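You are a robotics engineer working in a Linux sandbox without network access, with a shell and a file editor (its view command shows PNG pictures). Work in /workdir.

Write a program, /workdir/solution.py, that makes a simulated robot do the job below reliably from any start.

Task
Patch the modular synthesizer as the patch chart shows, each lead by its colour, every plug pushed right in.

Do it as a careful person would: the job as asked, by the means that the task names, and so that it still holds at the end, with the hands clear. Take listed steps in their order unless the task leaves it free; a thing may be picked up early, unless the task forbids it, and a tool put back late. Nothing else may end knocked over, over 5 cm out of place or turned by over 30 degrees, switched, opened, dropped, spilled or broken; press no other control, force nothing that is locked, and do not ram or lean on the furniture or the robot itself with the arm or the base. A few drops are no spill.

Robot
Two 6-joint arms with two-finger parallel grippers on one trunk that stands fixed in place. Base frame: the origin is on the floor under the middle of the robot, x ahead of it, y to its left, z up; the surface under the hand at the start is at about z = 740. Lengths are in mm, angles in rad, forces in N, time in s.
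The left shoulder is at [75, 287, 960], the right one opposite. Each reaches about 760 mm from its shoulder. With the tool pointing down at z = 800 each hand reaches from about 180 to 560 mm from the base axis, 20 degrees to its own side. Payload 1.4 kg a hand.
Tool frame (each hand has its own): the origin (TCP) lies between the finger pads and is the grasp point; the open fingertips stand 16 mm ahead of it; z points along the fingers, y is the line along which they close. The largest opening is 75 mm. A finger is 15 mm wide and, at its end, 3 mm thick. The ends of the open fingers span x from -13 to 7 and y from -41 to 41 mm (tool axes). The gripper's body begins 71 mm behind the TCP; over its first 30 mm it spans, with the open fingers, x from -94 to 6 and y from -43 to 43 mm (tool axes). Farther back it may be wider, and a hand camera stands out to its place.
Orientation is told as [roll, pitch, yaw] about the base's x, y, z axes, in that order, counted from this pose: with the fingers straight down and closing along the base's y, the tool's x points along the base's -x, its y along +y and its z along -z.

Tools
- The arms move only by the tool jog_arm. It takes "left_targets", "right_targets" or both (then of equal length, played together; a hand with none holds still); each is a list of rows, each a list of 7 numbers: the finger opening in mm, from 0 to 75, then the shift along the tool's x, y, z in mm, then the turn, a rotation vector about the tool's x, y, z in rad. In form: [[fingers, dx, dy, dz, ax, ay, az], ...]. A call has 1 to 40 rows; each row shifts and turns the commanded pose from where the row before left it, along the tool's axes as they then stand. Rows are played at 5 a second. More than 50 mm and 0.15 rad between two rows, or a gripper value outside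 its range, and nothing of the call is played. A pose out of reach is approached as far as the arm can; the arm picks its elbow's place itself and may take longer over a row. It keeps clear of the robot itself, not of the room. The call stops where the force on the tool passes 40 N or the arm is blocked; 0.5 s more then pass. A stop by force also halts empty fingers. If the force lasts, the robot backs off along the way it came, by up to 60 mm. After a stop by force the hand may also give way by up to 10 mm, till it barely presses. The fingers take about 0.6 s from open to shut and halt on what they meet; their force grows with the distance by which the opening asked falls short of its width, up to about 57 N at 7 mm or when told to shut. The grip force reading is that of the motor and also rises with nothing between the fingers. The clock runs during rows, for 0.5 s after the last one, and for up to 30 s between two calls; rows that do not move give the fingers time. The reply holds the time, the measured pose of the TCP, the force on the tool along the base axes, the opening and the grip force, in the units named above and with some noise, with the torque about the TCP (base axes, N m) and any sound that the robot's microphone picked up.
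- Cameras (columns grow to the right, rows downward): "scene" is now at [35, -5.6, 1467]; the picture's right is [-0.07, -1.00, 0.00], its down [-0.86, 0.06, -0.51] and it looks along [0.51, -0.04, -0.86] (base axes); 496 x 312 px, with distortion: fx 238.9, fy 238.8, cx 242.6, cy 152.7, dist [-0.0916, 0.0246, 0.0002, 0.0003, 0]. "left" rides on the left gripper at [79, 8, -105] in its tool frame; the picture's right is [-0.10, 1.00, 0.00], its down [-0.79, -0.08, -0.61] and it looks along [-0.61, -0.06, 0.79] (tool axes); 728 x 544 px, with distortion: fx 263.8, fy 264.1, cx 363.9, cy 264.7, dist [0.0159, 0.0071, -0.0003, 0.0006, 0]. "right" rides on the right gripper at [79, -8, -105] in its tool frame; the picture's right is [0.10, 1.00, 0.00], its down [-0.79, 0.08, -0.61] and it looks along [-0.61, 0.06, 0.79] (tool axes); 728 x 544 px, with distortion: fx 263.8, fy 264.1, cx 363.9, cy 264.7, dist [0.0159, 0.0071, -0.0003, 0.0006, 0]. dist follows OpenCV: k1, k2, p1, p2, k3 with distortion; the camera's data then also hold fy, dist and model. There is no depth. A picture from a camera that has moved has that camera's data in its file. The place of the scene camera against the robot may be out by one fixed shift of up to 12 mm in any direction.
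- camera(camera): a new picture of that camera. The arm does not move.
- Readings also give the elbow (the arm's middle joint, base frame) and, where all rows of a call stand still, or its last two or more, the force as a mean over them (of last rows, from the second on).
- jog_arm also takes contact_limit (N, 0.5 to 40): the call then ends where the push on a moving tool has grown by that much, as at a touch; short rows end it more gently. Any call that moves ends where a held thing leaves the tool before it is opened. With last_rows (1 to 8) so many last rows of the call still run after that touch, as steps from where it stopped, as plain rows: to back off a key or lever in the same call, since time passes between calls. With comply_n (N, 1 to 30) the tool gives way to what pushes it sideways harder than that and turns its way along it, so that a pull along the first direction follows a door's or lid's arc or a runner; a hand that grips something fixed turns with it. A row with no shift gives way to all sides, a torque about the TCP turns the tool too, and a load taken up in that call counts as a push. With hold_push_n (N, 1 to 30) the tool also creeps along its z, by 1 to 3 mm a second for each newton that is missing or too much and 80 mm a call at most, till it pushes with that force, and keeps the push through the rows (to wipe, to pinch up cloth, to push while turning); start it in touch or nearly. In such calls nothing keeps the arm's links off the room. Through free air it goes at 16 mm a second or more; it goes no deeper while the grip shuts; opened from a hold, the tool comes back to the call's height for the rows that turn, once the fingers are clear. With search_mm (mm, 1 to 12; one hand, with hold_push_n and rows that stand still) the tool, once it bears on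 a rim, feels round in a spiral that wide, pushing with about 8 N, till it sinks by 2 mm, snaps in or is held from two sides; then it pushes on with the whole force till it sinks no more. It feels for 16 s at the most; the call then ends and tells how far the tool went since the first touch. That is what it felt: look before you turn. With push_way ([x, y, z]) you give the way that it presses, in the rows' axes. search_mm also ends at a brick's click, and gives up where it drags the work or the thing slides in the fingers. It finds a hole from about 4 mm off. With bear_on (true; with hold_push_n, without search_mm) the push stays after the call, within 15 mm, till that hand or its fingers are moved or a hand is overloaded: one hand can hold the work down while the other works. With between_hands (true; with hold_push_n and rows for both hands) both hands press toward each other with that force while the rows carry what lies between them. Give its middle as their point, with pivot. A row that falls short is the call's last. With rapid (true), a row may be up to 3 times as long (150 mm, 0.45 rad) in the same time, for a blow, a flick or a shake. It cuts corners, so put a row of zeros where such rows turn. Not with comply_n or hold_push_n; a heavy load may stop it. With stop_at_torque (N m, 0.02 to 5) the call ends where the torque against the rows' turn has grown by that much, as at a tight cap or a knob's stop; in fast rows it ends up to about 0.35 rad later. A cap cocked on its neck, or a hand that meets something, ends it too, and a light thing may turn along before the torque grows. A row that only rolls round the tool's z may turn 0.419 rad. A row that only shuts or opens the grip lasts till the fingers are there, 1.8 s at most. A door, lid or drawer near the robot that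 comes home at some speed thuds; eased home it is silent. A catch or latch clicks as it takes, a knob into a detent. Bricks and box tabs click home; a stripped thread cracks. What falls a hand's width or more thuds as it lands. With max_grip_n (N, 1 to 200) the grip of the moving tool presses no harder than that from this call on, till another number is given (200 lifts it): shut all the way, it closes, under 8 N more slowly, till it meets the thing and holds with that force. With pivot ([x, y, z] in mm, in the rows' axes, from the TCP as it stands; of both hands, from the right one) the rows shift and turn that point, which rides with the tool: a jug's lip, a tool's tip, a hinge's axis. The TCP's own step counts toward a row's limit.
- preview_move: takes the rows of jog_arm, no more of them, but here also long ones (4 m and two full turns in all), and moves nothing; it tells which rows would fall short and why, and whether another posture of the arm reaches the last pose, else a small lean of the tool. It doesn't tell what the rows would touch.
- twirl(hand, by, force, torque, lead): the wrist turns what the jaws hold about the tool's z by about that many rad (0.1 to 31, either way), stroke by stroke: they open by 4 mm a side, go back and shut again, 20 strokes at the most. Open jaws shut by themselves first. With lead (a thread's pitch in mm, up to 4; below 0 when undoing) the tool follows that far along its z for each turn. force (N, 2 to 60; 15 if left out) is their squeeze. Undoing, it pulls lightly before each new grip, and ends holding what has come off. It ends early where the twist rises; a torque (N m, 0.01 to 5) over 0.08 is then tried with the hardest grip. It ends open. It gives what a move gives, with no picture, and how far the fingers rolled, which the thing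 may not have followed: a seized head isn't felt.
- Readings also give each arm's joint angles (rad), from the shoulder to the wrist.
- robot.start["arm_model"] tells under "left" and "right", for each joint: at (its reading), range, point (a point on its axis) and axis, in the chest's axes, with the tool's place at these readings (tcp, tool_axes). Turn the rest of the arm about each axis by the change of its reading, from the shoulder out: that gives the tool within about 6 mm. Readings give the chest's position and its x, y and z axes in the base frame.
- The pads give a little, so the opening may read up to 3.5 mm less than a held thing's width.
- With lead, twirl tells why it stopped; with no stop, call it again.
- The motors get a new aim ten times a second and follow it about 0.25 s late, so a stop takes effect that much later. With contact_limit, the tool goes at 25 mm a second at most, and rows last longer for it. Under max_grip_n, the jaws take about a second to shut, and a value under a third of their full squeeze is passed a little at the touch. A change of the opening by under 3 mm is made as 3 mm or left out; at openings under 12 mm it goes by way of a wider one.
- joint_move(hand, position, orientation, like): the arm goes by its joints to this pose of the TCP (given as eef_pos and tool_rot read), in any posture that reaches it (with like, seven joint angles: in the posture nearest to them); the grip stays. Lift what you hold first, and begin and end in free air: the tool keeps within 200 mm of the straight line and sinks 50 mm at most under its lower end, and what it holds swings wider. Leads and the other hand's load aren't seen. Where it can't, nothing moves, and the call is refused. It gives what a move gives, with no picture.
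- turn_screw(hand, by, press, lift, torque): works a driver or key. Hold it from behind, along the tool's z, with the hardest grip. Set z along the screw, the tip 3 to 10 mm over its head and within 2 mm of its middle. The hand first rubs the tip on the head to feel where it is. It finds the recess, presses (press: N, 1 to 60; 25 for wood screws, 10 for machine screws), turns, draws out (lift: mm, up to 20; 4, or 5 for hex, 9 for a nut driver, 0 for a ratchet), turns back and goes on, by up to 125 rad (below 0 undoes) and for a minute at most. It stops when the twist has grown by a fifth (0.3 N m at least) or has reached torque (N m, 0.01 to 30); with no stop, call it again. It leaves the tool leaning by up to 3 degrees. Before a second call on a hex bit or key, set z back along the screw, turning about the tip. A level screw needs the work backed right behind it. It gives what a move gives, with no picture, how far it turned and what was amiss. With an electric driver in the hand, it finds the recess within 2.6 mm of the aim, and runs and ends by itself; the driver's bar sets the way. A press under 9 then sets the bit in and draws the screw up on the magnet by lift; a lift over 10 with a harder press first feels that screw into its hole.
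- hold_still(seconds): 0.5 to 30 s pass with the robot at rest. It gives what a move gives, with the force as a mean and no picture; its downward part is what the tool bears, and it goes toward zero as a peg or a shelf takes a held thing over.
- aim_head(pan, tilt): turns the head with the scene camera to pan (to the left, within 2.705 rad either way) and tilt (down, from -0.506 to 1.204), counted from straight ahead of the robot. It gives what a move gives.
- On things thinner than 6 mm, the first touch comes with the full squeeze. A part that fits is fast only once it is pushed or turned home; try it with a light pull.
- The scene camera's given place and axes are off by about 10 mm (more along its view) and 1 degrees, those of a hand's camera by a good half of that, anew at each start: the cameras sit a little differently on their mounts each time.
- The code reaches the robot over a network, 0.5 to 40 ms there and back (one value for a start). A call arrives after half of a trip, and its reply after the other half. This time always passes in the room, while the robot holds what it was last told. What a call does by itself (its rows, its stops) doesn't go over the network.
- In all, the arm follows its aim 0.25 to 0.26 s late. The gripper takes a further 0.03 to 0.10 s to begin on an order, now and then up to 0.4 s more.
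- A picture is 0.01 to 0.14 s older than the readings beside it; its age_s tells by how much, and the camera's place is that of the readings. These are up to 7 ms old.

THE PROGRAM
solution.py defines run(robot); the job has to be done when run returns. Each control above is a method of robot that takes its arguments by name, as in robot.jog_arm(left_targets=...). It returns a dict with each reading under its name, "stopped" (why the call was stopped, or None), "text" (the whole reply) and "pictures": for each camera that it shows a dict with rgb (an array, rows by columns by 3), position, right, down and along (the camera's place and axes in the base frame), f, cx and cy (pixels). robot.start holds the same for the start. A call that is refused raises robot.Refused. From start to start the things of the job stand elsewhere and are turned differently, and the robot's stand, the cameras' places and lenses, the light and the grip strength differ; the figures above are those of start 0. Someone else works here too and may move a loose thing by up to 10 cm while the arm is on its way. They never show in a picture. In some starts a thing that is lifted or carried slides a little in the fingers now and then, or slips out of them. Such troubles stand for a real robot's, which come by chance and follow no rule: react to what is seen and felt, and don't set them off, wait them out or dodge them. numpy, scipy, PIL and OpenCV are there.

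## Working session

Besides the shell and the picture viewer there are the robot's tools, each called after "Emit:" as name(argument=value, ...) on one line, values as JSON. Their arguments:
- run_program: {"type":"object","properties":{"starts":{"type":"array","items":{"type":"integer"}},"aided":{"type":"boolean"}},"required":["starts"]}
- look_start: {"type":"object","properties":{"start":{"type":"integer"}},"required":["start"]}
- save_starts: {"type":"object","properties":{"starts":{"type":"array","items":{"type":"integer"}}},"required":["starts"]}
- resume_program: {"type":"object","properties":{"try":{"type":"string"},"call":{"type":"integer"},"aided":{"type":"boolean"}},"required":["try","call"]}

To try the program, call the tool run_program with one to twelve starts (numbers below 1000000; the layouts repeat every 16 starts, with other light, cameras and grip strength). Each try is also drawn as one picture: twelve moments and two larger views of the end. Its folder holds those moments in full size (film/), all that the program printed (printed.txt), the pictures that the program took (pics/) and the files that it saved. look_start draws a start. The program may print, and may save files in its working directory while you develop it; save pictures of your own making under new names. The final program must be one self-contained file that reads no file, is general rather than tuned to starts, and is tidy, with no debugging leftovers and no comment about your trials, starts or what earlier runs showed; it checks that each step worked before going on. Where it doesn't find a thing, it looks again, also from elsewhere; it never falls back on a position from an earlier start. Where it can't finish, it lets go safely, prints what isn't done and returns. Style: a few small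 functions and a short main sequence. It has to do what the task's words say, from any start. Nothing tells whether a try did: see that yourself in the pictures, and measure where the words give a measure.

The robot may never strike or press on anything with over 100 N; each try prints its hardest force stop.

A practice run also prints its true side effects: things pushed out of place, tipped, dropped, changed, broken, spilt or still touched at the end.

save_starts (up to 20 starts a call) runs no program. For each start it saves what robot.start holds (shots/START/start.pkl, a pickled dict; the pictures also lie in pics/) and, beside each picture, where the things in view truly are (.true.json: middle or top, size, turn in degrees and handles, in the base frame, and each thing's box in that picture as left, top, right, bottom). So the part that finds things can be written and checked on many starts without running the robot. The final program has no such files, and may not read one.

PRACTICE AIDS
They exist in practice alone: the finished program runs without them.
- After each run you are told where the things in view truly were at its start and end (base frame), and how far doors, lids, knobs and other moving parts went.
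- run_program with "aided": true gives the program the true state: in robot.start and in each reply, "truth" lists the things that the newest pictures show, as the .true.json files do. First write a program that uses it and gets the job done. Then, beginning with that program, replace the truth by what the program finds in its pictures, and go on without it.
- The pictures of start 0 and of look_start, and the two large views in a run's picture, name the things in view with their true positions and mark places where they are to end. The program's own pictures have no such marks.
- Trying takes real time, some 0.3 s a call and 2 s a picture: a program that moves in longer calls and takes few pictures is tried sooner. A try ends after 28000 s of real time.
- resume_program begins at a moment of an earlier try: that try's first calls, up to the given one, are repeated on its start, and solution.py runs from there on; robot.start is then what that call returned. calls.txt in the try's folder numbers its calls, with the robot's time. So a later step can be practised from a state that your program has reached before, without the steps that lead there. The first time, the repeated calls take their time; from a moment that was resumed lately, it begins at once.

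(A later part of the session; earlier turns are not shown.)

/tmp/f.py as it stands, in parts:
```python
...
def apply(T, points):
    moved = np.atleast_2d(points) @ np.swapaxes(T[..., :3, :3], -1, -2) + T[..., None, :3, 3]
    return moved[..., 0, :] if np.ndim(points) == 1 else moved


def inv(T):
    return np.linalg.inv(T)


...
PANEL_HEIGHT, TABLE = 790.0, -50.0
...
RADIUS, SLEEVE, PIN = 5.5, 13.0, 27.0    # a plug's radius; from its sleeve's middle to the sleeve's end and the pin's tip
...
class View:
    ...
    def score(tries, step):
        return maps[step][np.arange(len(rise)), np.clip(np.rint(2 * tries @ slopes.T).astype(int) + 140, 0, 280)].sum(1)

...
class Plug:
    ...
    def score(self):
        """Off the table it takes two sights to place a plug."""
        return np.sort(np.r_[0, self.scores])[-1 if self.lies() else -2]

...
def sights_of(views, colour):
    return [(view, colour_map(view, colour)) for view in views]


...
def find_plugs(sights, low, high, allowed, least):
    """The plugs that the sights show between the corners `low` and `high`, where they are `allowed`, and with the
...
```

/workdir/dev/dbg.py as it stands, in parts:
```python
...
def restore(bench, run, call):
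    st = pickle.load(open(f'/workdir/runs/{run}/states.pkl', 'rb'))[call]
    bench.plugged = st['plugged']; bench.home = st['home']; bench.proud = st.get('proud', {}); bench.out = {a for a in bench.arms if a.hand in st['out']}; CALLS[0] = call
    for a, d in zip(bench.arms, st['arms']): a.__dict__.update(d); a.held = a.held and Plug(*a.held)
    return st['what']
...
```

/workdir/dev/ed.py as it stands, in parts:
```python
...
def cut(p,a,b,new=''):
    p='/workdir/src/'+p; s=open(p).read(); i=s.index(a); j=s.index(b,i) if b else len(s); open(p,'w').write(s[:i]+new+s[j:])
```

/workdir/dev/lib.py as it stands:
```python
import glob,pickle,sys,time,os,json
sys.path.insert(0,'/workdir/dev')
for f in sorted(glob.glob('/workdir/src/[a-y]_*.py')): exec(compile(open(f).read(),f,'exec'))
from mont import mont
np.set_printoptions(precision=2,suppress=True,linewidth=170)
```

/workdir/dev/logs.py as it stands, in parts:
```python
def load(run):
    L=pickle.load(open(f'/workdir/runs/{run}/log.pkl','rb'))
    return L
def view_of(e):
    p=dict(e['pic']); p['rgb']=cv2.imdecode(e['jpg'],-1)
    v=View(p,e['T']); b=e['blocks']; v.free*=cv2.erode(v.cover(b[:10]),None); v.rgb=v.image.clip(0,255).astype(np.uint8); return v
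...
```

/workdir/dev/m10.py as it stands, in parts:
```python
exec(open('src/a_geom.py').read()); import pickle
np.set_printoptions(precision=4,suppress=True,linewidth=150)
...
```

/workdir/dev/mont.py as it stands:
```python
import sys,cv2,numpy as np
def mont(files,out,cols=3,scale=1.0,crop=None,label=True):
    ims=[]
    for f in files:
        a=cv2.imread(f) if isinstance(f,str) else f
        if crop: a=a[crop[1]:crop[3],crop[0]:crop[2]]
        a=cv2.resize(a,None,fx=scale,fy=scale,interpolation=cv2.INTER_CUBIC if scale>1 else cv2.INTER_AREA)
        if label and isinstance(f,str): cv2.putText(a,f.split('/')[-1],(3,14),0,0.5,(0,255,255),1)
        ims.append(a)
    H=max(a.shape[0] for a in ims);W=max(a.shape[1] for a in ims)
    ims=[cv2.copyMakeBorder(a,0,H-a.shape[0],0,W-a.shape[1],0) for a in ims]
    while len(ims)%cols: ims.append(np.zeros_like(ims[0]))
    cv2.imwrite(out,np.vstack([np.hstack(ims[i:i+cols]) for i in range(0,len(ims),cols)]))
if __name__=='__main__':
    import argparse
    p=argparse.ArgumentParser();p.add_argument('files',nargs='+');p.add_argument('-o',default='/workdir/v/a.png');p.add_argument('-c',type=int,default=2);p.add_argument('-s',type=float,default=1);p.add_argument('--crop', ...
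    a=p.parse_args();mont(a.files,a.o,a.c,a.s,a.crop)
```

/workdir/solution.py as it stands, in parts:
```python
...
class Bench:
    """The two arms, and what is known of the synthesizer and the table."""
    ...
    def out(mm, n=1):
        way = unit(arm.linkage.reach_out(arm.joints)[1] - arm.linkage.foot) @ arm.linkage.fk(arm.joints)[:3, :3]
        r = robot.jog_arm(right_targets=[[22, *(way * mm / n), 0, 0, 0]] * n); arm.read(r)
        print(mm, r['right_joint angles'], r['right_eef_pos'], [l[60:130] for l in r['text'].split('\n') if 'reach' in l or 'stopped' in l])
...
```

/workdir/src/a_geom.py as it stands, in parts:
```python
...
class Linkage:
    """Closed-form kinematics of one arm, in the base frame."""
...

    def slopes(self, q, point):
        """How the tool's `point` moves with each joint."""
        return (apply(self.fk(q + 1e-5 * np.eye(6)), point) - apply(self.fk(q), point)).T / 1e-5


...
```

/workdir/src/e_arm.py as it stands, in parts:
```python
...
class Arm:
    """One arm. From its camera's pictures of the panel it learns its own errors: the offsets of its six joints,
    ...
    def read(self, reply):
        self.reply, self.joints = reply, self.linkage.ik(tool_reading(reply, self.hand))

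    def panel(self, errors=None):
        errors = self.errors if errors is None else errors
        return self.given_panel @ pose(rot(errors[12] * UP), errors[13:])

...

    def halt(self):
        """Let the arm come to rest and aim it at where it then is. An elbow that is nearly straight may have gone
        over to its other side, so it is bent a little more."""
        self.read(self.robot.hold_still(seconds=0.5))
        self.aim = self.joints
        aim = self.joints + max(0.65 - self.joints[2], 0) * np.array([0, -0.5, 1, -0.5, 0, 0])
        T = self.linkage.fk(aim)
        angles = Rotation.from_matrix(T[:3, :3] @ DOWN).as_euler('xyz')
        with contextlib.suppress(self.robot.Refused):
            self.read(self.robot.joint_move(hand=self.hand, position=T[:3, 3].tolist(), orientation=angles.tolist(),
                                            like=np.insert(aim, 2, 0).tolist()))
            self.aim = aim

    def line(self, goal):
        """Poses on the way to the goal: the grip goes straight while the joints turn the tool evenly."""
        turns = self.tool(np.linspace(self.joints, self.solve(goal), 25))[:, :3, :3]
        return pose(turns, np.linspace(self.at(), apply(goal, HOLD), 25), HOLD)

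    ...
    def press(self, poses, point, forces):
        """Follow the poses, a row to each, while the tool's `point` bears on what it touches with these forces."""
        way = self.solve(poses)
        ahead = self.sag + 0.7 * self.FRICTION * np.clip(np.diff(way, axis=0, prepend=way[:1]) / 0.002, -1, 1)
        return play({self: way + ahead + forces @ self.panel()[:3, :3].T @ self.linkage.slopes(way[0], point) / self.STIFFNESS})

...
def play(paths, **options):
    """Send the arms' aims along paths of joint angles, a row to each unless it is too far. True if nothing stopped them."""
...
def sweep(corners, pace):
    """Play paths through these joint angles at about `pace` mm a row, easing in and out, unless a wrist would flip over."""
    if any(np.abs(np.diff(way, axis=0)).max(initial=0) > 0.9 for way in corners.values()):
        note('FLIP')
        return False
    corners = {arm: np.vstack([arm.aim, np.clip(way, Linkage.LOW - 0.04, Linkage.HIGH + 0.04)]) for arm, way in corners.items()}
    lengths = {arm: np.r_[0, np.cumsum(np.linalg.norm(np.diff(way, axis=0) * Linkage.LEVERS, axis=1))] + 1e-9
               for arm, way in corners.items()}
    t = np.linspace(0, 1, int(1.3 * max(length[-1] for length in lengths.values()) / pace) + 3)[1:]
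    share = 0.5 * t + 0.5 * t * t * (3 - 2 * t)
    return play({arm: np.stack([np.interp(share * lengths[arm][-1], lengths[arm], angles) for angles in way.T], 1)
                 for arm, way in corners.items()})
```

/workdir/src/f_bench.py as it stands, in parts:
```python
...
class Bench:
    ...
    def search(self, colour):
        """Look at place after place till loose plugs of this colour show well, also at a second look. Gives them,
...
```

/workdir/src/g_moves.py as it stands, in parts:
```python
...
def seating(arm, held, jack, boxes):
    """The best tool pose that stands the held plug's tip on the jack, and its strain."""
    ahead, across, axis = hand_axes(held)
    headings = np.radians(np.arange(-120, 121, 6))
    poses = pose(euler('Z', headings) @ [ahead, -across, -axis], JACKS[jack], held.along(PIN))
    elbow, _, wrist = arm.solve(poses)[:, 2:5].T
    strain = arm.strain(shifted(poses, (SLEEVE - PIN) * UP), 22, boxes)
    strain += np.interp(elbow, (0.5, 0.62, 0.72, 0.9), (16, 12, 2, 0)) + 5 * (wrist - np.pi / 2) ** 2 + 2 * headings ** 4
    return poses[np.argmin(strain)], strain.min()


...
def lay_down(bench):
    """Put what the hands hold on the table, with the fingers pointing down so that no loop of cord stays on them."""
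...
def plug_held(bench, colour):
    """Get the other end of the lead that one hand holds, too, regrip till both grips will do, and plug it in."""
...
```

```bash
cd /workdir; ls runs/051_start35 runs/051_start35/pics | head -40; cat dev/w.py; cat dev/dbg.py | head -80
```

```text
runs/051_start35:
calls.txt
film
film.png
log.pkl
notes.txt
pics
printed.txt
solution.py
states.pkl

runs/051_start35/pics:
000_left.json
000_left.png
000_right.json
000_right.png
000_scene.json
000_scene.png
005_scene.json
005_scene.png
008_left.json
008_left.png
011_left.json
011_left.png
013_left.json
013_left.png
016_left.json
016_left.png
018_left.json
018_left.png
021_left.json
021_left.png
023_left.json
023_left.png
028_right.json
028_right.png
031_right.json
031_right.png
033_right.json
033_right.png
# usage: w.py run cols idx... whole pictures (upside-up as taken)
exec(open('/workdir/dev/lib.py').read()); exec(open('/workdir/dev/logs.py').read())
a=sys.argv; L=load(a[1]); ims=[]
for i in a[3:]:
    im=view_of(L[int(i)]).rgb[::-1,::-1].copy(); cv2.putText(im,i,(4,20),0,0.7,(255,255,0),2); ims.append(im)
sheet('a.png',ims,int(a[2]))


# ================= dev only
import pickle, time, sys, os
np.set_printoptions(precision=1, suppress=True, linewidth=170)
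LOG, TRUTH, CALLS, STATES = [], {}, [0], {}
def show(x):
    if isinstance(x, Plug): return f'P({x.middle} {np.round(x.axis * 100).astype(int)} {np.round(x.scores * 100).astype(int)})'.replace('  ', ' ')
    return f'{x:.1f}' if isinstance(x, float) else str(x)
OUT = open('notes.txt', 'w')
def note(*a): print(f'[{CALLS[0]} {TRUTH.get("t", 0):.0f}s]', *map(show, a), file=OUT, flush=True)
def mark(bench, *what):
    note('=====', *what[:4])
    STATES[CALLS[0]] = dict(what=what, plugged=dict(bench.plugged), home=bench.home, proud=dict(bench.proud), out=[a.hand for a in bench.out],
        arms=[{k: (v.middle, v.axis) if isinstance(v, Plug) else v for k, v in a.__dict__.items() if k not in ('robot', 'linkage', 'other')} for a in bench.arms])
    for a in STATES[CALLS[0]]['arms']: a['reply'] = {k: v for k, v in a['reply'].items() if k != 'pictures'}
def restore(bench, run, call):
    st = pickle.load(open(f'/workdir/runs/{run}/states.pkl', 'rb'))[call]
    bench.plugged = st['plugged']; bench.home = st['home']; bench.proud = st.get('proud', {}); bench.out = {a for a in bench.arms if a.hand in st['out']}; CALLS[0] = call
    for a, d in zip(bench.arms, st['arms']): a.__dict__.update(d); a.held = a.held and Plug(*a.held)
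    return st['what']
def dev_plug(arm, seen, colour):
    L = [t for t in TRUTH.get('now', []) if t['name'] == colour + ' plug']
    if not L: return
    c = [apply(inv(TRUTH.get('S', arm.panel())), np.array(t['centre'], float)) + [0, 0, 0] - 2.5 * seen.axis for t in L]; i = int(np.argmin([np.linalg.norm(x - seen.middle) for x in c]))
    a = arm.panel()[:3, :3] @ seen.axis
    note('      true', c[i] - seen.middle, 'tilt', L[i]['tilt'], 'est', round(np.degrees(np.arccos(-a[2]))))
def dev_truth(arm, colour=''):
    out = []
    for t in TRUTH.get('now', []):
        c = apply(inv(arm.panel()), np.array(t['centre'])).round().astype(int).tolist()
        if t['name'].startswith(colour) and t['name'].endswith(' plug') and (colour or c[2] > 20): out.append(f"{t['name'][0]}{c}y{t['yaw'] + 90:.0f}t{t['tilt']}")
        if t['name'].startswith('modular'): out.append(f"S{c}y{t['yaw'] + 90:.0f}t{t['tilt']}")
    return ' '.join(out).replace(', ', ' ')
def dev_look(arm): arm.look(); note('   truth', dev_truth(arm))
def dev_scene(bench, arm, colour=''):
    bench.robot.camera(camera='scene'); note('   scene', arm.at(HOLD), np.array(arm.reply[arm.hand + '_wrist_force']), dev_truth(arm, colour))
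def dev_trail(goal, tip, trail):
    f = unit(goal[:3, 2] * [1, 1, 0]); note('  trail', *[np.array([f, np.cross(UP, f), UP]) @ (p - apply(goal, tip)) for p in trail])
def dev_rel(arm, goal, tip):
    f = unit(goal[:3, 2] * [1, 1, 0]); return np.array([f, np.cross(UP, f), UP]) @ (arm.at(tip) - apply(goal, tip))
class Spy:
    def __init__(s, robot): s.r = robot; s.start = robot.start; s.Refused = robot.Refused
    def __getattr__(s, name):
        def call(**k):
            try: r = getattr(s.r, name)(**k)
            except s.Refused as e: note('NOTE refused:' + name, str(e)[:150]); raise
            CALLS[0] += 1; TRUTH['last'] = r
            if 'time_s' in r: TRUTH['t'] = r['time_s']
            if r.get('truth'):
                TRUTH['now'] = r['truth']
                for t in r['truth']:
                    if t['name'].startswith('modular'): TRUTH['S'] = pose(rot(np.radians(t['yaw'] + 90) * UP), np.array(t['centre']) + [0, 0, 20.])
            return r
        return call
_look, _play, _init = Arm.look, play, Arm.__init__
def init(self, robot, hand):
    if 'pictures' not in robot.start or hand not in robot.start['pictures']:
        robot.start = pickle.load(open('/workdir/shots/0/start.pkl', 'rb'))
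    _init(self, robot, hand)
def look(self, *a, **k):
    v = _look(self, *a, **k); r = TRUTH['last']; p = r['pictures'][self.hand]
    LOG.append(dict(hand=self.hand, pic={k: x for k, x in p.items() if k != 'rgb'}, jpg=cv2.imencode('.png', p['rgb'])[1], T=v.T, placed=v.placed, joints=self.joints, errors=self.errors, call=CALLS[0],
                    tool=self.tool(), mount=self.mount(), panel=self.panel(), given_mount=self.given_mount, given_panel=self.given_panel, blocks=apply(self.tool(), gripper_blocks(self.width())), truth=r.get('truth'), gap=self.width()))
    note(f'  look#{len(LOG) - 1} {self.hand[0]}', tuple(int(x) for x in v.fit), *((v.off * np.repeat([57.3, 1], 3), round(v.chi)) if hasattr(v, 'off') else ()), ('SLID' if v.slid else '') if v.placed else 'UNPLACED')
    return v
def play(paths, **k):
    self = next(iter(paths)); self.why = ''; ok = _play(paths, **k)
    text = self.why or self.reply['text']
    if not ok: note('  STOP', [a.hand[0] for a in paths], [l[:130] for l in text.split('\n') if 'reach' in l or 'stopped' in l], *[(a.joints * 100).round().astype(int) for a in sorted((self, self.other), key=lambda a: a.hand)])
    if 'heard' in text: note('  ', [l for l in text.split('\n') if 'heard' in l])
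    return ok
Arm.look, Arm.__init__ = look, init
_run = run
def run(robot):
    t0 = time.time()
    try: _run(Spy(robot))
    except Exception:
        import traceback; print(''.join(l for l in traceback.format_exc().splitlines(True) if '^' not in l)[-900:])
    finally:
```

```bash
cd /workdir; python3 -c "
import cv2,numpy as np
ims=[cv2.imread('runs/051_start35/pics/%s.png'%n) for n in ('021_left','023_left')]
s=cv2.imread('runs/051_start35/pics/005_scene.png'); s=cv2.resize(s,(1456,916),interpolation=cv2.INTER_CUBIC)[:544]
cv2.imwrite('v/a.png',np.vstack([np.hstack([i[::-1,::-1] for i in ims]),s]))"
```

```text
(no output)
```

View /workdir/v/a.png

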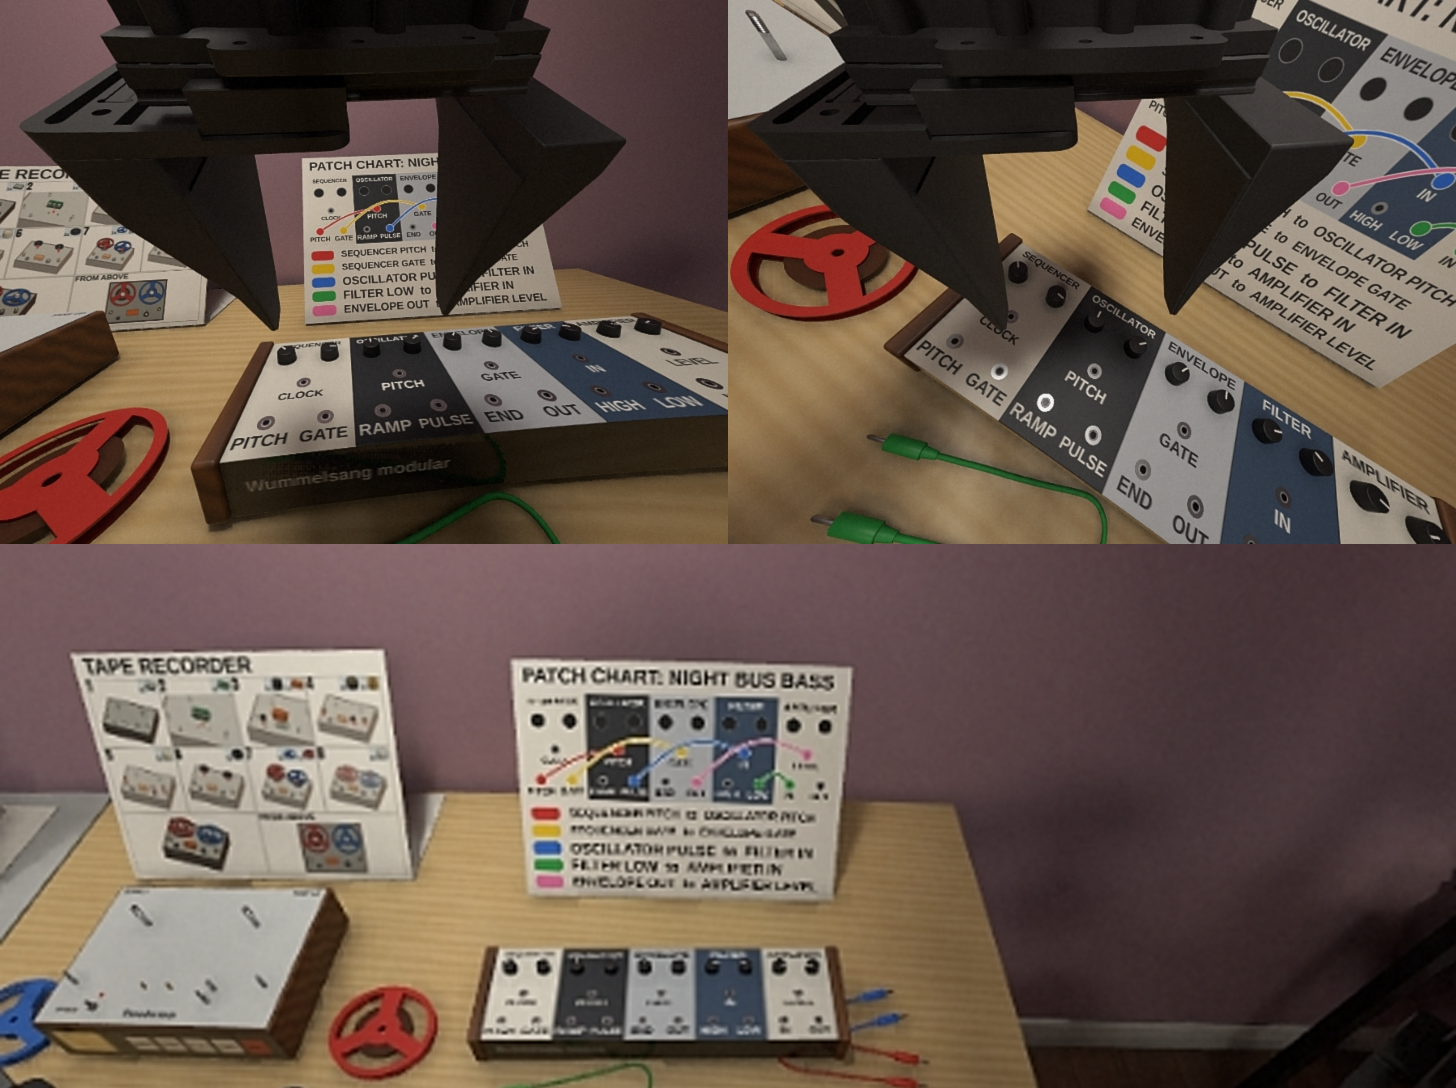

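```bash
cd /workdir; grep -n "=====\|plan\|push" runs/051_start126/notes.txt | head -30; grep -n "=====\|plan\|push" runs/051_start142/notes.txt | head -20; sed -n 80,200p dev/dbg.py; cat dev/x2.py; cat dev/build.sh; cat dev/m55.py; cat dev/logs.py
```

```text
13:[29 65s] ===== patch red
29:[52 133s] ===== held red
40:[65 177s] ===== plug_in red
54:[89 268s] ===== plug_in red
55:[91 281s] plan 25.2 [('right', 6), ('left', 0)]
61:[105 320s] push [  5.5   2.6 -14.2] 0.0
66:[118 342s] ===== second red
79:[157 412s] push [  3.1  -0.5 -13.7] 0.0
83:[165 427s] ===== patch red
100:[212 509s] push [  1.4  -0.9 -13.9] 0.0
103:[216 520s] ===== patch yellow
117:[254 570s] ===== patch yellow
135:[302 646s] ===== held yellow
161:[360 754s] ===== plug_in yellow
175:[385 842s] ===== plug_in yellow
176:[387 851s] plan 21.2 [('right', 7), ('left', 1)]
183:[403 885s] push [  1.2  -0.6 -13.2] 0.0
186:[407 898s] ===== second yellow
192:[422 946s] push [  2.9  -0.5 -13.7] 0.0
195:[426 961s] ===== patch yellow
206:[449 1014s] push [  0.4  -1.2 -13.7] 0.0
209:[453 1024s] ===== patch blue
220:[461 1044s] ===== patch blue
231:[469 1065s] ===== patch blue
243:[487 1118s] ===== held blue
254:[502 1171s] ===== plug_in blue
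268:[524 1251s] ===== plug_in blue
269:[526 1264s] plan 19.1 [('right', 9), ('left', 4)]
275:[537 1296s] push [  5.2   0.8 -14.7] 0.0
278:[541 1308s] ===== second blue
13:[29 61s] ===== patch red
25:[46 115s] ===== held red
36:[62 166s] ===== plug_in red
50:[84 246s] ===== plug_in red
51:[86 259s] plan 24.9 [('right', 6), ('left', 0)]
57:[99 297s] push [  5.8  -0.1 -14.2] 0.0
62:[112 320s] ===== second red
72:[153 392s] push [ 4.1 -0.2 -7.5] 0.0
76:[156 395s] push [ 2.1 -1.2 -9.6] 5.2
79:[160 398s] push [ 3.5 -0.5 -8.1] 9.2
83:[163 402s] push [  0.6  -0.3 -10.3] -4.0
99:[195 446s] push [-13.4  -1.6   2.1] -0.0
112:[231 515s] push [ 5.7  1.  -6.7] 0.0
116:[234 518s] push [ 3.  -0.3 -7.7] 5.2
134:[275 585s] push [-25.6  -1.4 -12.7] -0.0
157:[333 683s] ===== patch red
171:[386 777s] ===== held red
252:[555 1142s] ===== plug_in red
253:[557 1155s] plan 23.3 [('right', 4), ('left', 0)]
259:[566 1185s] push [ -2.4  -1.  -13.9] -0.0
    finally:
        pickle.dump(LOG, open('log.pkl', 'wb')); pickle.dump(STATES, open('states.pkl', 'wb')); print('real s', round(time.time() - t0), 'cpu', round(time.process_time()))

_job = run
def run(robot):
    job = open('/workdir/dev/job.txt').read().split()
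    if job == ['all']: return _job(robot)
    bench = Bench(robot)
    if job[0] == 'new': bench.calibrate(); bench.home = bench.arms[0].panel()
    else:
        what = restore(bench, job[0], int(job[1]))
        if what[0] in ('plug_in', 'held'):
            plug_held(bench, what[1]); lay_down(bench)
    for colour in job[2:] or [*CHART, 'inspect']:
        if colour == 'inspect': inspect(bench); continue
        if colour == 'stop': break
        for _ in range(3):
            if not bench.done(colour):
                patch(bench, colour)
    mark(bench, 'end', bench.plugged)
    for arm in bench.arms:
        bench.park(arm)
#!/bin/bash
cd /workdir; cat src/[a-y]_*.py "$@" > solution.py
exec(open('/workdir/dev/lib.py').read()); exec(open('/workdir/dev/logs.py').read())
class R: start=pickle.load(open('/workdir/shots/0/start.pkl','rb'))
def note(*a): pass
def state(run,call):
    b=Bench(R); st=pickle.load(open(f'/workdir/runs/{run}/states.pkl','rb'))[call]
    b.plugged=st['plugged']; b.home=st['home']; b.proud=st['proud']
    for a,d in zip(b.arms,st['arms']): a.__dict__.update(d); a.held=a.held and Plug(*a.held)
    return b
if __name__=='__main__':
  b=state('046_start62',391); arm=b.arms[0]; del b.plugged[12]; print(b.plugged, arm.panel()[:3,3])
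  for m,ax in (([8.7,-2.3,9.1],[87,-3,50]),([8,-1.2,10.4],[86,-3,50]),([7.1,-1.1,9.9],[87,-1,49]),([3,0,10],[87,0,50]),(READY.middle,READY.axis)):
    held=Plug(np.array(m,float),unit(np.array(ax,float))); ahead,across,axis=hand_axes(held); H=np.radians(np.arange(-120,121,6))
    P=shifted(pose(euler('Z',H)@[ahead,-across,-axis],JACKS[4],held.along(PIN)),(SLEEVE-PIN)*UP)
    s=arm.strain(P,22,b.boxes())+5*(arm.solve(P)[:,4]-np.pi/2)**2+H**4*2
    print(m,'overhang',overhang(held).round(1))
    for i in np.argsort(s)[:3]: print('   head',round(np.degrees(H[i])),'strain',s[i].round(1),'slack',arm.slack(P[i]).round(2),'room',arm.room(P[i]).round(),'clear',clearance(P[i],22,b.boxes()).round(1),arm.solve(P[i]))
def load(run):
    L=pickle.load(open(f'/workdir/runs/{run}/log.pkl','rb'))
    return L
def view_of(e):
    p=dict(e['pic']); p['rgb']=cv2.imdecode(e['jpg'],-1)
    v=View(p,e['T']); b=e['blocks']; v.free*=cv2.erode(v.cover(b[:10]),None); v.rgb=v.image.clip(0,255).astype(np.uint8); return v
def save(name,rgb): cv2.imwrite('/workdir/v/'+name,np.ascontiguousarray(rgb[...,::-1]))
def closeup(e,centre,plugs=(),size=120,k=4,gain=1.3):
    v=view_of(e); c=v.project(np.array(centre,float)); x0,y0=(c-size/2).round().astype(int)
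    pad=cv2.copyMakeBorder(v.rgb,300,300,300,300,0); x0,y0=np.clip([x0,y0],-300,[728+300-size,544+300-size])
    im=cv2.resize(cv2.convertScaleAbs(pad[y0+300:y0+300+size,x0+300:x0+300+size],alpha=gain),None,fx=k,fy=k,interpolation=cv2.INTER_CUBIC)
    px=lambda p:((v.project(p)-[x0,y0]+0.5)*k).astype(np.int32)
    for p,col in zip(plugs,[(0,255,0),(0,255,255),(255,255,255)]*3):
        F=plug_frame(p.axis); a=np.linspace(0,6.28,20); ring=np.c_[np.cos(a),np.sin(a),0*a]@F.T
        for r,s0,s1 in((5.5,-13,13),(1.75,13,27)):
            cv2.polylines(im,[cv2.convexHull(px(np.vstack([p.along(s0)+r*ring,p.along(s1)+r*ring])))],True,col,1)
    for j in JACKS: cv2.drawMarker(im,tuple(int(x) for x in px(j)),(255,255,0),0,5)
    return im
def sheet(name,ims,cols):
    ims=list(ims)+[np.zeros_like(ims[0])]*(-len(ims)%cols)
    save(name,np.vstack([np.hstack(ims[i:i+cols]) for i in range(0,len(ims),cols)]))
def mapup(e,centre,colour,size=120,k=4):
    v=view_of(e); c=v.project(np.array(centre,float)); x0,y0=(c-size/2).round().astype(int)
    f=v.free.copy(); v.free[:]=1; m=((colour_map(v,colour)[...,0]+1)*127).astype(np.uint8)
    im=np.dstack([m,m,np.maximum(m,((1-f)*120).astype(np.uint8))]); pad=cv2.copyMakeBorder(im,300,300,300,300,0)
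    return cv2.resize(pad[y0+300:y0+300+size,x0+300:x0+300+size],None,fx=k,fy=k,interpolation=cv2.INTER_NEAREST)
```

```bash
cd /workdir; cat > /tmp/e.py <<'EOF'
exec(open('/workdir/dev/ed.py').read())
cut('e_arm.py','    def halt(self):','    def line(self, goal):','''    def halt(self):
        """Let the arm come to rest and aim it at where it then is."""
        self.read(self.robot.hold_still(seconds=0.5))
        self.aim = self.joints
        position, orientation, like = (self.reply[self.hand + name] for name in ('_eef_pos', '_tool_rot', '_joint angles'))
        with contextlib.suppress(self.robot.Refused):
            self.read(self.robot.joint_move(hand=self.hand, position=position, orientation=orientation, like=like))

''')
EOF
cat dev/ed.py
```

```text
def sub(p,pairs):
    p='/workdir/src/'+p; s=open(p).read()
    for a,b in pairs:
        assert s.count(a)==1,(p,s.count(a),a); s=s.replace(a,b)
    open(p,'w').write(s)
def cut(p,a,b,new=''):
    p='/workdir/src/'+p; s=open(p).read(); i=s.index(a); j=s.index(b,i) if b else len(s); open(p,'w').write(s[:i]+new+s[j:])
```

```bash
cd /workdir; cat >> /tmp/e.py <<'EOF'
sub('a_geom.py',[('''    def slopes(self, q, point):''','''    @classmethod
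    def eased(cls, q):
        """These joint angles with the elbow kept bent, so that it can't flip over; the hand falls a little short."""
        return q + np.maximum(cls.LOW[2] - 0.04 - np.asarray(q)[..., 2:3], 0) * [0, -0.5, 1, -0.5, 0, 0]

    def slopes(self, q, point):''')])
sub('e_arm.py',[('''        return play({self: way + ahead + forces @ self.panel()[:3, :3].T @ self.linkage.slopes(way[0], point) / self.STIFFNESS})''',
'''        torques = forces @ self.panel()[:3, :3].T @ self.linkage.slopes(way[0], point)
        return play({self: Linkage.eased(way + ahead + torques / self.STIFFNESS)})'''),
('''    corners = {arm: np.vstack([arm.aim, np.clip(way, Linkage.LOW - 0.04, Linkage.HIGH + 0.04)]) for arm, way in corners.items()}''',
'''    corners = {arm: np.vstack([arm.aim, Linkage.eased(way).clip(Linkage.LOW - 0.04, Linkage.HIGH + 0.04)])
               for arm, way in corners.items()}''')])
EOF
python3 /tmp/e.py; cat > dev/x7.py <<'EOF'

def run(robot):
    global choose_jacks
    bench = Bench(robot)
    restore(bench, '051_start126', 89)
    left, right = bench.arms
    choose_jacks = lambda bench, colour: ((right, 6), (left, 0))
    keep = Arm.press
    def press(self, *a):
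        ok = keep(self, *a); print(self.hand[0], ok, self.reply[self.hand + '_joint angles'][3], self.aim[2].round(2), self.snapped); return ok
    Arm.press = press
    plug_held(bench, 'red'); lay_down(bench); print(bench.plugged)
EOF
sed -i 's/np.interp(elbow, (0.5, 0.62, 0.72, 0.9), (16, 12, 2, 0))/np.interp(elbow, (0.5, 0.62, 0.72, 0.9), (16, 12, 2, 0))/' src/g_moves.py; grep -n "elbow" dev/sol_051.py; dev/build.sh dev/x7.py dev/dbg.py; sed -i 's/strain += np.interp(elbow, (0.5, 0.62, 0.72, 0.9), (16, 12, 2, 0))/strain += 0/' solution.py; grep -n "strain += 0" solution.py
```

```text
93:        """The elbow, the forearm's end and the wrist's centre."""
1024:    elbow, _, wrist = arm.solve(poses)[:, 2:5].T
1026:    strain += 12 * np.clip(0.9 - elbow, 0, 0.4) + 5 * (wrist - np.pi / 2) ** 2 + 2 * headings ** 4
1033:    strain += 0 + 5 * (wrist - np.pi / 2) ** 2 + 2 * headings ** 4
```

Emit:
resume_program(try="051_start126", call=89, aided=true)

```text
start 126: the program ran to its end; ended at 397 s after 41 calls; force stops 0; side effects: none; picture: runs/058_start126/film.png
truly, at the start (base frame, mm): red patch lead middle [565.0, 161.0, 743.0]; red plug middle [609.0, 74.0, 745.0], turned -165.0 degrees; red plug middle [568.0, 64.0, 745.0], turned -167.0 degrees; yellow patch lead middle [351.0, 203.0, 747.0]; yellow plug middle [255.0, 221.0, 745.0], turned 64.0 degrees; yellow plug middle [273.0, 259.0, 746.0], turned 64.0 degrees; blue patch lead middle [586.0, 431.0, 743.0]; blue plug middle [671.0, 385.0, 745.0], turned -131.0 degrees; blue plug middle [644.0, 353.0, 745.0], turned -131.0 degrees; green patch lead middle [326.0, 420.0, 743.0]; green plug middle [232.0, 441.0, 745.0], turned 62.0 degrees; green plug middle [249.0, 479.0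, 745.0], turned 66.0 degrees; pink patch lead middle [342.0, 223.0, 743.0]; pink plug middle [407.0, 151.0, 745.0], turned -150.0 degrees; pink plug middle [371.0, 130.0, 745.0], turned -150.0 degrees; modular synthesizer middle [487.0, 326.0, 770.0], turned -40.0 degrees
truly, at the end (base frame, mm): red patch lead middle [415.0, 398.0, 846.0]; red plug middle [446.0, 309.0, 801.0], turned -166.0 degrees; red plug middle [324.0, 413.0, 801.0], turned 158.0 degrees; yellow patch lead middle [351.0, 203.0, 747.0]; yellow plug middle [255.0, 221.0, 745.0], turned 64.0 degrees; yellow plug middle [273.0, 259.0, 746.0], turned 64.0 degrees; blue patch lead middle [586.0, 431.0, 743.0]; green patch lead middle [326.0, 420.0, 743.0]; green plug middle [232.0, 441.0, 745.0], turned 62.0 degrees; green plug middle [249.0, 479.0, 745.0], turned 66.0 degrees; pink patch lead middle [342.0, 223.0, 743.0]; pink plug middle [407.0, 151.0, 745.0], turned -150.0 degrees; pink plug middle [371.0, 130.0, 745.0], turned -150.0 degrees; modular synthesizer middle [487.0, 326.0, 770.0], turned -40.0 degrees; reel nut middle [117.0, 484.0, 748.0], turned -45.0 degrees; full reel middle [191.0, 572.0, 746.0], turned -45.0 degrees
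r True 0.684 0.71 False
r True 0.632 0.63 False
r True 0.562 0.56 False
r True 0.492 0.48 False
r True 0.456 0.48 False
r True 0.485 0.48 False
r True 0.438 0.48 True
l True 2.62 2.63 False
l True 2.62 2.63 False
l True 2.618 2.62 False
l True 2.618 2.62 False
l True 2.646 2.64 True
{6: 'red', 0: 'red'}
real s 66 cpu 7
```

```bash
cd /workdir; cat dev/lib.py; nproc; cat > dev/m60.py <<'EOF'
exec(open('/workdir/dev/lib.py').read()); exec(open('/workdir/dev/logs.py').read())
import re,glob,multiprocessing as mp
def job(run):
    L=load(run); N=open(f'/workdir/runs/{run}/notes.txt').read().split('\n'); out=[]; n=0
    for a,b in zip(N,N[1:]):
        m=re.search(r'look#(\d+)',a)
        if m and '] found' in b:
            e=L[int(m[1])]; v=view_of(e); n+=1
            allowed=lambda p: p[...,0]<np.where(p[...,2]<TABLE+15,195,80)
            P=find_plugs(sights_of([v],'blue'),(-340,-440,TABLE+RADIUS),(240,340,40),allowed,0.45)
            T=[apply(inv(e['panel']),np.array(t['centre'],float)) for x in L for t in (x['truth'] or []) if t['name']=='blue plug' and abs(x['call']-e['call'])<30]
            for p in P:
                d=min([np.linalg.norm(t-p.middle) for t in T],default=999)
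                out.append(f"{run} #{m[1]} {p.middle.round()} {p.score():.2f} d={d:.0f}"+(' FALSE' if d>15 else ''))
    return n,out
runs=[r.split('/')[-1] for r in sorted(glob.glob('/workdir/runs/051_*')+glob.glob('/workdir/runs/048_*')+glob.glob('/workdir/runs/046_*'))]
with mp.Pool(4) as p: R=p.map(job,runs)
print(sum(n for n,_ in R),'views',sum(len(o) for _,o in R),'found')
for n,o in R:
    for l in o:
        if 'FALSE' in l: print(l)
EOF
time python3 dev/m60.py
```

```text
import glob,pickle,sys,time,os,json
sys.path.insert(0,'/workdir/dev')
for f in sorted(glob.glob('/workdir/src/[a-y]_*.py')): exec(compile(open(f).read(),f,'exec'))
from mont import mont
np.set_printoptions(precision=2,suppress=True,linewidth=170)
2
564 views 379 found
046_start32 #13 [167. -38. -45.] 0.83 d=18 FALSE
046_start32 #24 [167. -38. -45.] 0.85 d=17 FALSE
046_start32 #35 [124. -35. -44.] 0.91 d=17 FALSE
046_start32 #35 [165. -38. -44.] 0.90 d=17 FALSE
046_start32 #38 [185. -22. -44.] 0.90 d=19 FALSE
046_start32 #38 [143. -23. -45.] 0.89 d=18 FALSE
046_start32 #68 [ 171. -145.  -45.] 0.45 d=192 FALSE
046_start34 #54 [ 175. -194.  -45.] 0.51 d=203 FALSE
046_start34 #54 [142.  -4. -44.] 0.48 d=158 FALSE
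046_start34 #65 [ 177. -195.  -45.] 0.52 d=205 FALSE
046_start34 #65 [144.  -6. -44.] 0.50 d=159 FALSE
046_start36 #54 [147.  14. -45.] 0.49 d=184 FALSE
046_start36 #68 [149.  11. -45.] 0.51 d=185 FALSE
046_start37 #65 [168. -54. -45.] 0.47 d=185 FALSE
046_start37 #66 [179.  60. -44.] 0.54 d=232 FALSE
046_start37 #77 [ 194. -188.  -45.] 0.48 d=226 FALSE
046_start38 #69 [172. -45. -45.] 0.47 d=195 FALSE
046_start38 #70 [170.  57. -44.] 0.58 d=226 FALSE
046_start38 #81 [175. -43. -45.] 0.47 d=198 FALSE
046_start38 #115 [171.  59. -44.] 0.59 d=227 FALSE
046_start39 #13 [ 150. -210.  -44.] 0.93 d=15 FALSE
046_start39 #42 [ 150. -211.  -44.] 0.88 d=16 FALSE
046_start39 #72 [154.  10. -45.] 0.57 d=200 FALSE
046_start40 #59 [143. -20. -45.] 0.46 d=159 FALSE
046_start40 #59 [143. -39. -45.] 0.46 d=153 FALSE
046_start40 #76 [-102.   15.  -45.] 0.49 d=101 FALSE
046_start40 #80 [ 168. -188.  -44.] 0.45 d=203 FALSE
046_start40 #83 [-60. -61. -44.] 0.48 d=87 FALSE
046_start40 #92 [-62. -12. -44.] 0.47 d=96 FALSE
046_start40 #99 [-76. -55. -44.] 0.55 d=101 FALSE
046_start40 #106 [-68. -51. -44.] 0.46 d=96 FALSE
046_start40 #109 [-60. -61. -44.] 0.45 d=87 FALSE
046_start40 #112 [-76. -54. -44.] 0.57 d=101 FALSE
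046_start40 #125 [-76. -54. -45.] 0.56 d=101 FALSE
046_start40 #135 [-60. -61. -44.] 0.49 d=86 FALSE
046_start40 #144 [-61. -12. -44.] 0.46 d=95 FALSE
046_start40 #172 [-62. -60. -44.] 0.46 d=89 FALSE
046_start40 #207 [-60. -11. -44.] 0.46 d=94 FALSE
046_start40 #214 [-76. -54. -44.] 0.55 d=101 FALSE
046_start40 #227 [-76. -54. -44.] 0.56 d=101 FALSE
046_start40 #251 [-76. -54. -44.] 0.57 d=101 FALSE
046_start40 #264 [-76. -54. -44.] 0.57 d=101 FALSE
046_start40 #277 [-76. -54. -44.] 0.56 d=101 FALSE
046_start40 #280 [-102.   14.  -45.] 0.48 d=102 FALSE
046_start40 #303 [-60. -76. -44.] 0.46 d=85 FALSE
046_start40 #316 [-61. -75. -45.] 0.45 d=85 FALSE
046_start41 #62 [166.  78. -45.] 0.51 d=207 FALSE
046_start43 #65 [ 189. -158.  -44.] 0.54 d=214 FALSE
046_start43 #81 [181. -52. -45.] 0.49 d=180 FALSE
046_start44 #13 [ 141. -137.  -45.] 0.82 d=16 FALSE
046_start44 #24 [ 141. -137.  -44.] 0.83 d=17 FALSE
046_start44 #35 [ 141. -136.  -44.] 0.91 d=16 FALSE
046_start44 #38 [ 127. -124.  -44.] 0.91 d=16 FALSE
046_start44 #38 [ 169. -122.  -44.] 0.90 d=16 FALSE
046_start44 #52 [165. 155. -44.] 0.49 d=242 FALSE
046_start47 #60 [147.   6. -44.] 0.52 d=175 FALSE
046_start47 #86 [146.   7. -44.] 0.52 d=175 FALSE
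046_start62 #82 [ 175. -142.  -44.] 0.69 d=194 FALSE
046_start62 #102 [ 166. -133.  -43.] 0.72 d=183 FALSE
046_start62 #103 [185. -86. -45.] 0.46 d=193 FALSE
048_start17 #52 [ 153. -179.  -45.] 0.50 d=188 FALSE
048_start17 #63 [ 173. -188.  -45.] 0.51 d=210 FALSE
048_start21 #55 [144.   2. -44.] 0.51 d=163 FALSE
048_start21 #66 [146.   2. -45.] 0.51 d=165 FALSE
048_start22 #74 [ 153. -200.  -45.] 0.49 d=197 FALSE
048_start26 #13 [ 175. -155.  -44.] 0.95 d=16 FALSE
048_start26 #13 [ 135. -166.  -44.] 0.74 d=16 FALSE
048_start26 #14 [ 175. -155.  -44.] 0.78 d=16 FALSE
048_start26 #14 [ 135. -166.  -45.] 0.62 d=16 FALSE
048_start26 #43 [ 191. -149.  -44.] 0.82 d=16 FALSE
048_start26 #43 [ 151. -161.  -45.] 0.82 d=16 FALSE
048_start26 #54 [ 151. -162.  -44.] 0.91 d=15 FALSE
048_start26 #54 [ 191. -150.  -44.] 0.89 d=15 FALSE
048_start26 #71 [173.  69. -45.] 0.47 d=228 FALSE
048_start26 #82 [170. -25. -45.] 0.50 d=201 FALSE
048_start29 #49 [ 156. -160.  -44.] 0.51 d=189 FALSE
048_start29 #63 [ 156. -167.  -45.] 0.51 d=193 FALSE
048_start31 #56 [146.   3. -45.] 0.50 d=174 FALSE
048_start31 #67 [146.   4. -44.] 0.51 d=177 FALSE
048_start59 #39 [ 167. -184.  -44.] 0.80 d=15 FALSE
048_start59 #66 [185. -44. -44.] 0.52 d=198 FALSE
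048_start78 #15 [175. -78. -45.] 0.51 d=22 FALSE
048_start78 #40 [158.  42. -44.] 0.54 d=142 FALSE
048_start78 #113 [129. -64. -45.] 0.45 d=139 FALSE
048_start94 #306 [ 133. -154.  -44.] 0.56 d=161 FALSE
048_start94 #309 [ 133. -159.  -45.] 0.52 d=163 FALSE
048_start94 #419 [ 133. -159.  -45.] 0.51 d=163 FALSE
048_start94 #491 [ 131. -154.  -44.] 0.52 d=160 FALSE
051_start110 #82 [136. -15. -44.] 0.47 d=159 FALSE
051_start110 #104 [136. -15. -45.] 0.47 d=157 FALSE
051_start110 #104 [187. -40. -44.] 0.45 d=197 FALSE
051_start110 #106 [132. -88. -44.] 0.48 d=142 FALSE
051_start126 #13 [157.  43. -44.] 0.57 d=143 FALSE
051_start126 #89 [ 137. -105.  -44.] 0.54 d=150 FALSE
051_start126 #90 [ 182. -220.  -44.] 0.53 d=237 FALSE
051_start126 #109 [135. -23. -44.] 0.51 d=154 FALSE
051_start126 #110 [160. -96. -44.] 0.67 d=169 FALSE
051_start126 #110 [ 134. -102.  -44.] 0.54 d=145 FALSE
051_start142 #113 [133. -37. -45.] 0.50 d=145 FALSE
051_start142 #131 [133. -38. -44.] 0.51 d=144 FALSE
051_start142 #132 [ 134. -120.  -45.] 0.53 d=146 FALSE
051_start142 #133 [ 130. -125.  -45.] 0.45 d=145 FALSE
051_start158 #88 [137. -16. -45.] 0.51 d=160 FALSE
051_start158 #106 [137. -17. -44.] 0.52 d=159 FALSE
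051_start158 #107 [ 136. -108.  -45.] 0.51 d=148 FALSE
051_start158 #108 [133. -94. -45.] 0.51 d=144 FALSE
051_start35 #76 [173. -73. -44.] 0.46 d=188 FALSE
051_start48 #13 [166. -38. -45.] 0.76 d=18 FALSE
051_start48 #24 [165. -38. -45.] 0.76 d=17 FALSE
051_start48 #36 [124. -34. -44.] 0.88 d=18 FALSE
051_start48 #36 [166. -37. -45.] 0.84 d=18 FALSE
051_start48 #39 [141. -23. -44.] 0.88 d=17 FALSE
051_start48 #39 [183. -23. -44.] 0.83 d=17 FALSE
051_start48 #68 [ 192. -151.  -44.] 0.54 d=215 FALSE
051_start48 #68 [ 161. -184.  -45.] 0.47 d=202 FALSE
051_start51 #13 [  27. -258.  -45.] 0.54 d=19 FALSE
051_start51 #91 [159. -21. -44.] 0.69 d=181 FALSE
051_start54 #85 [143.  -7. -44.] 0.50 d=167 FALSE
051_start56 #62 [139. -40. -45.] 0.48 d=150 FALSE
051_start56 #73 [139. -39. -44.] 0.47 d=150 FALSE
051_start60 #52 [147. -59. -45.] 0.48 d=171 FALSE
051_start60 #60 [146. -59. -44.] 0.47 d=170 FALSE
051_start60 #75 [ 166. -177.  -44.] 0.50 d=196 FALSE
051_start60 #75 [148.  15. -44.] 0.48 d=180 FALSE
051_start75 #57 [ 187. -176.  -45.] 0.58 d=218 FALSE
real	1m43.817s
user	2m40.345s
sys	0m40.918s
```

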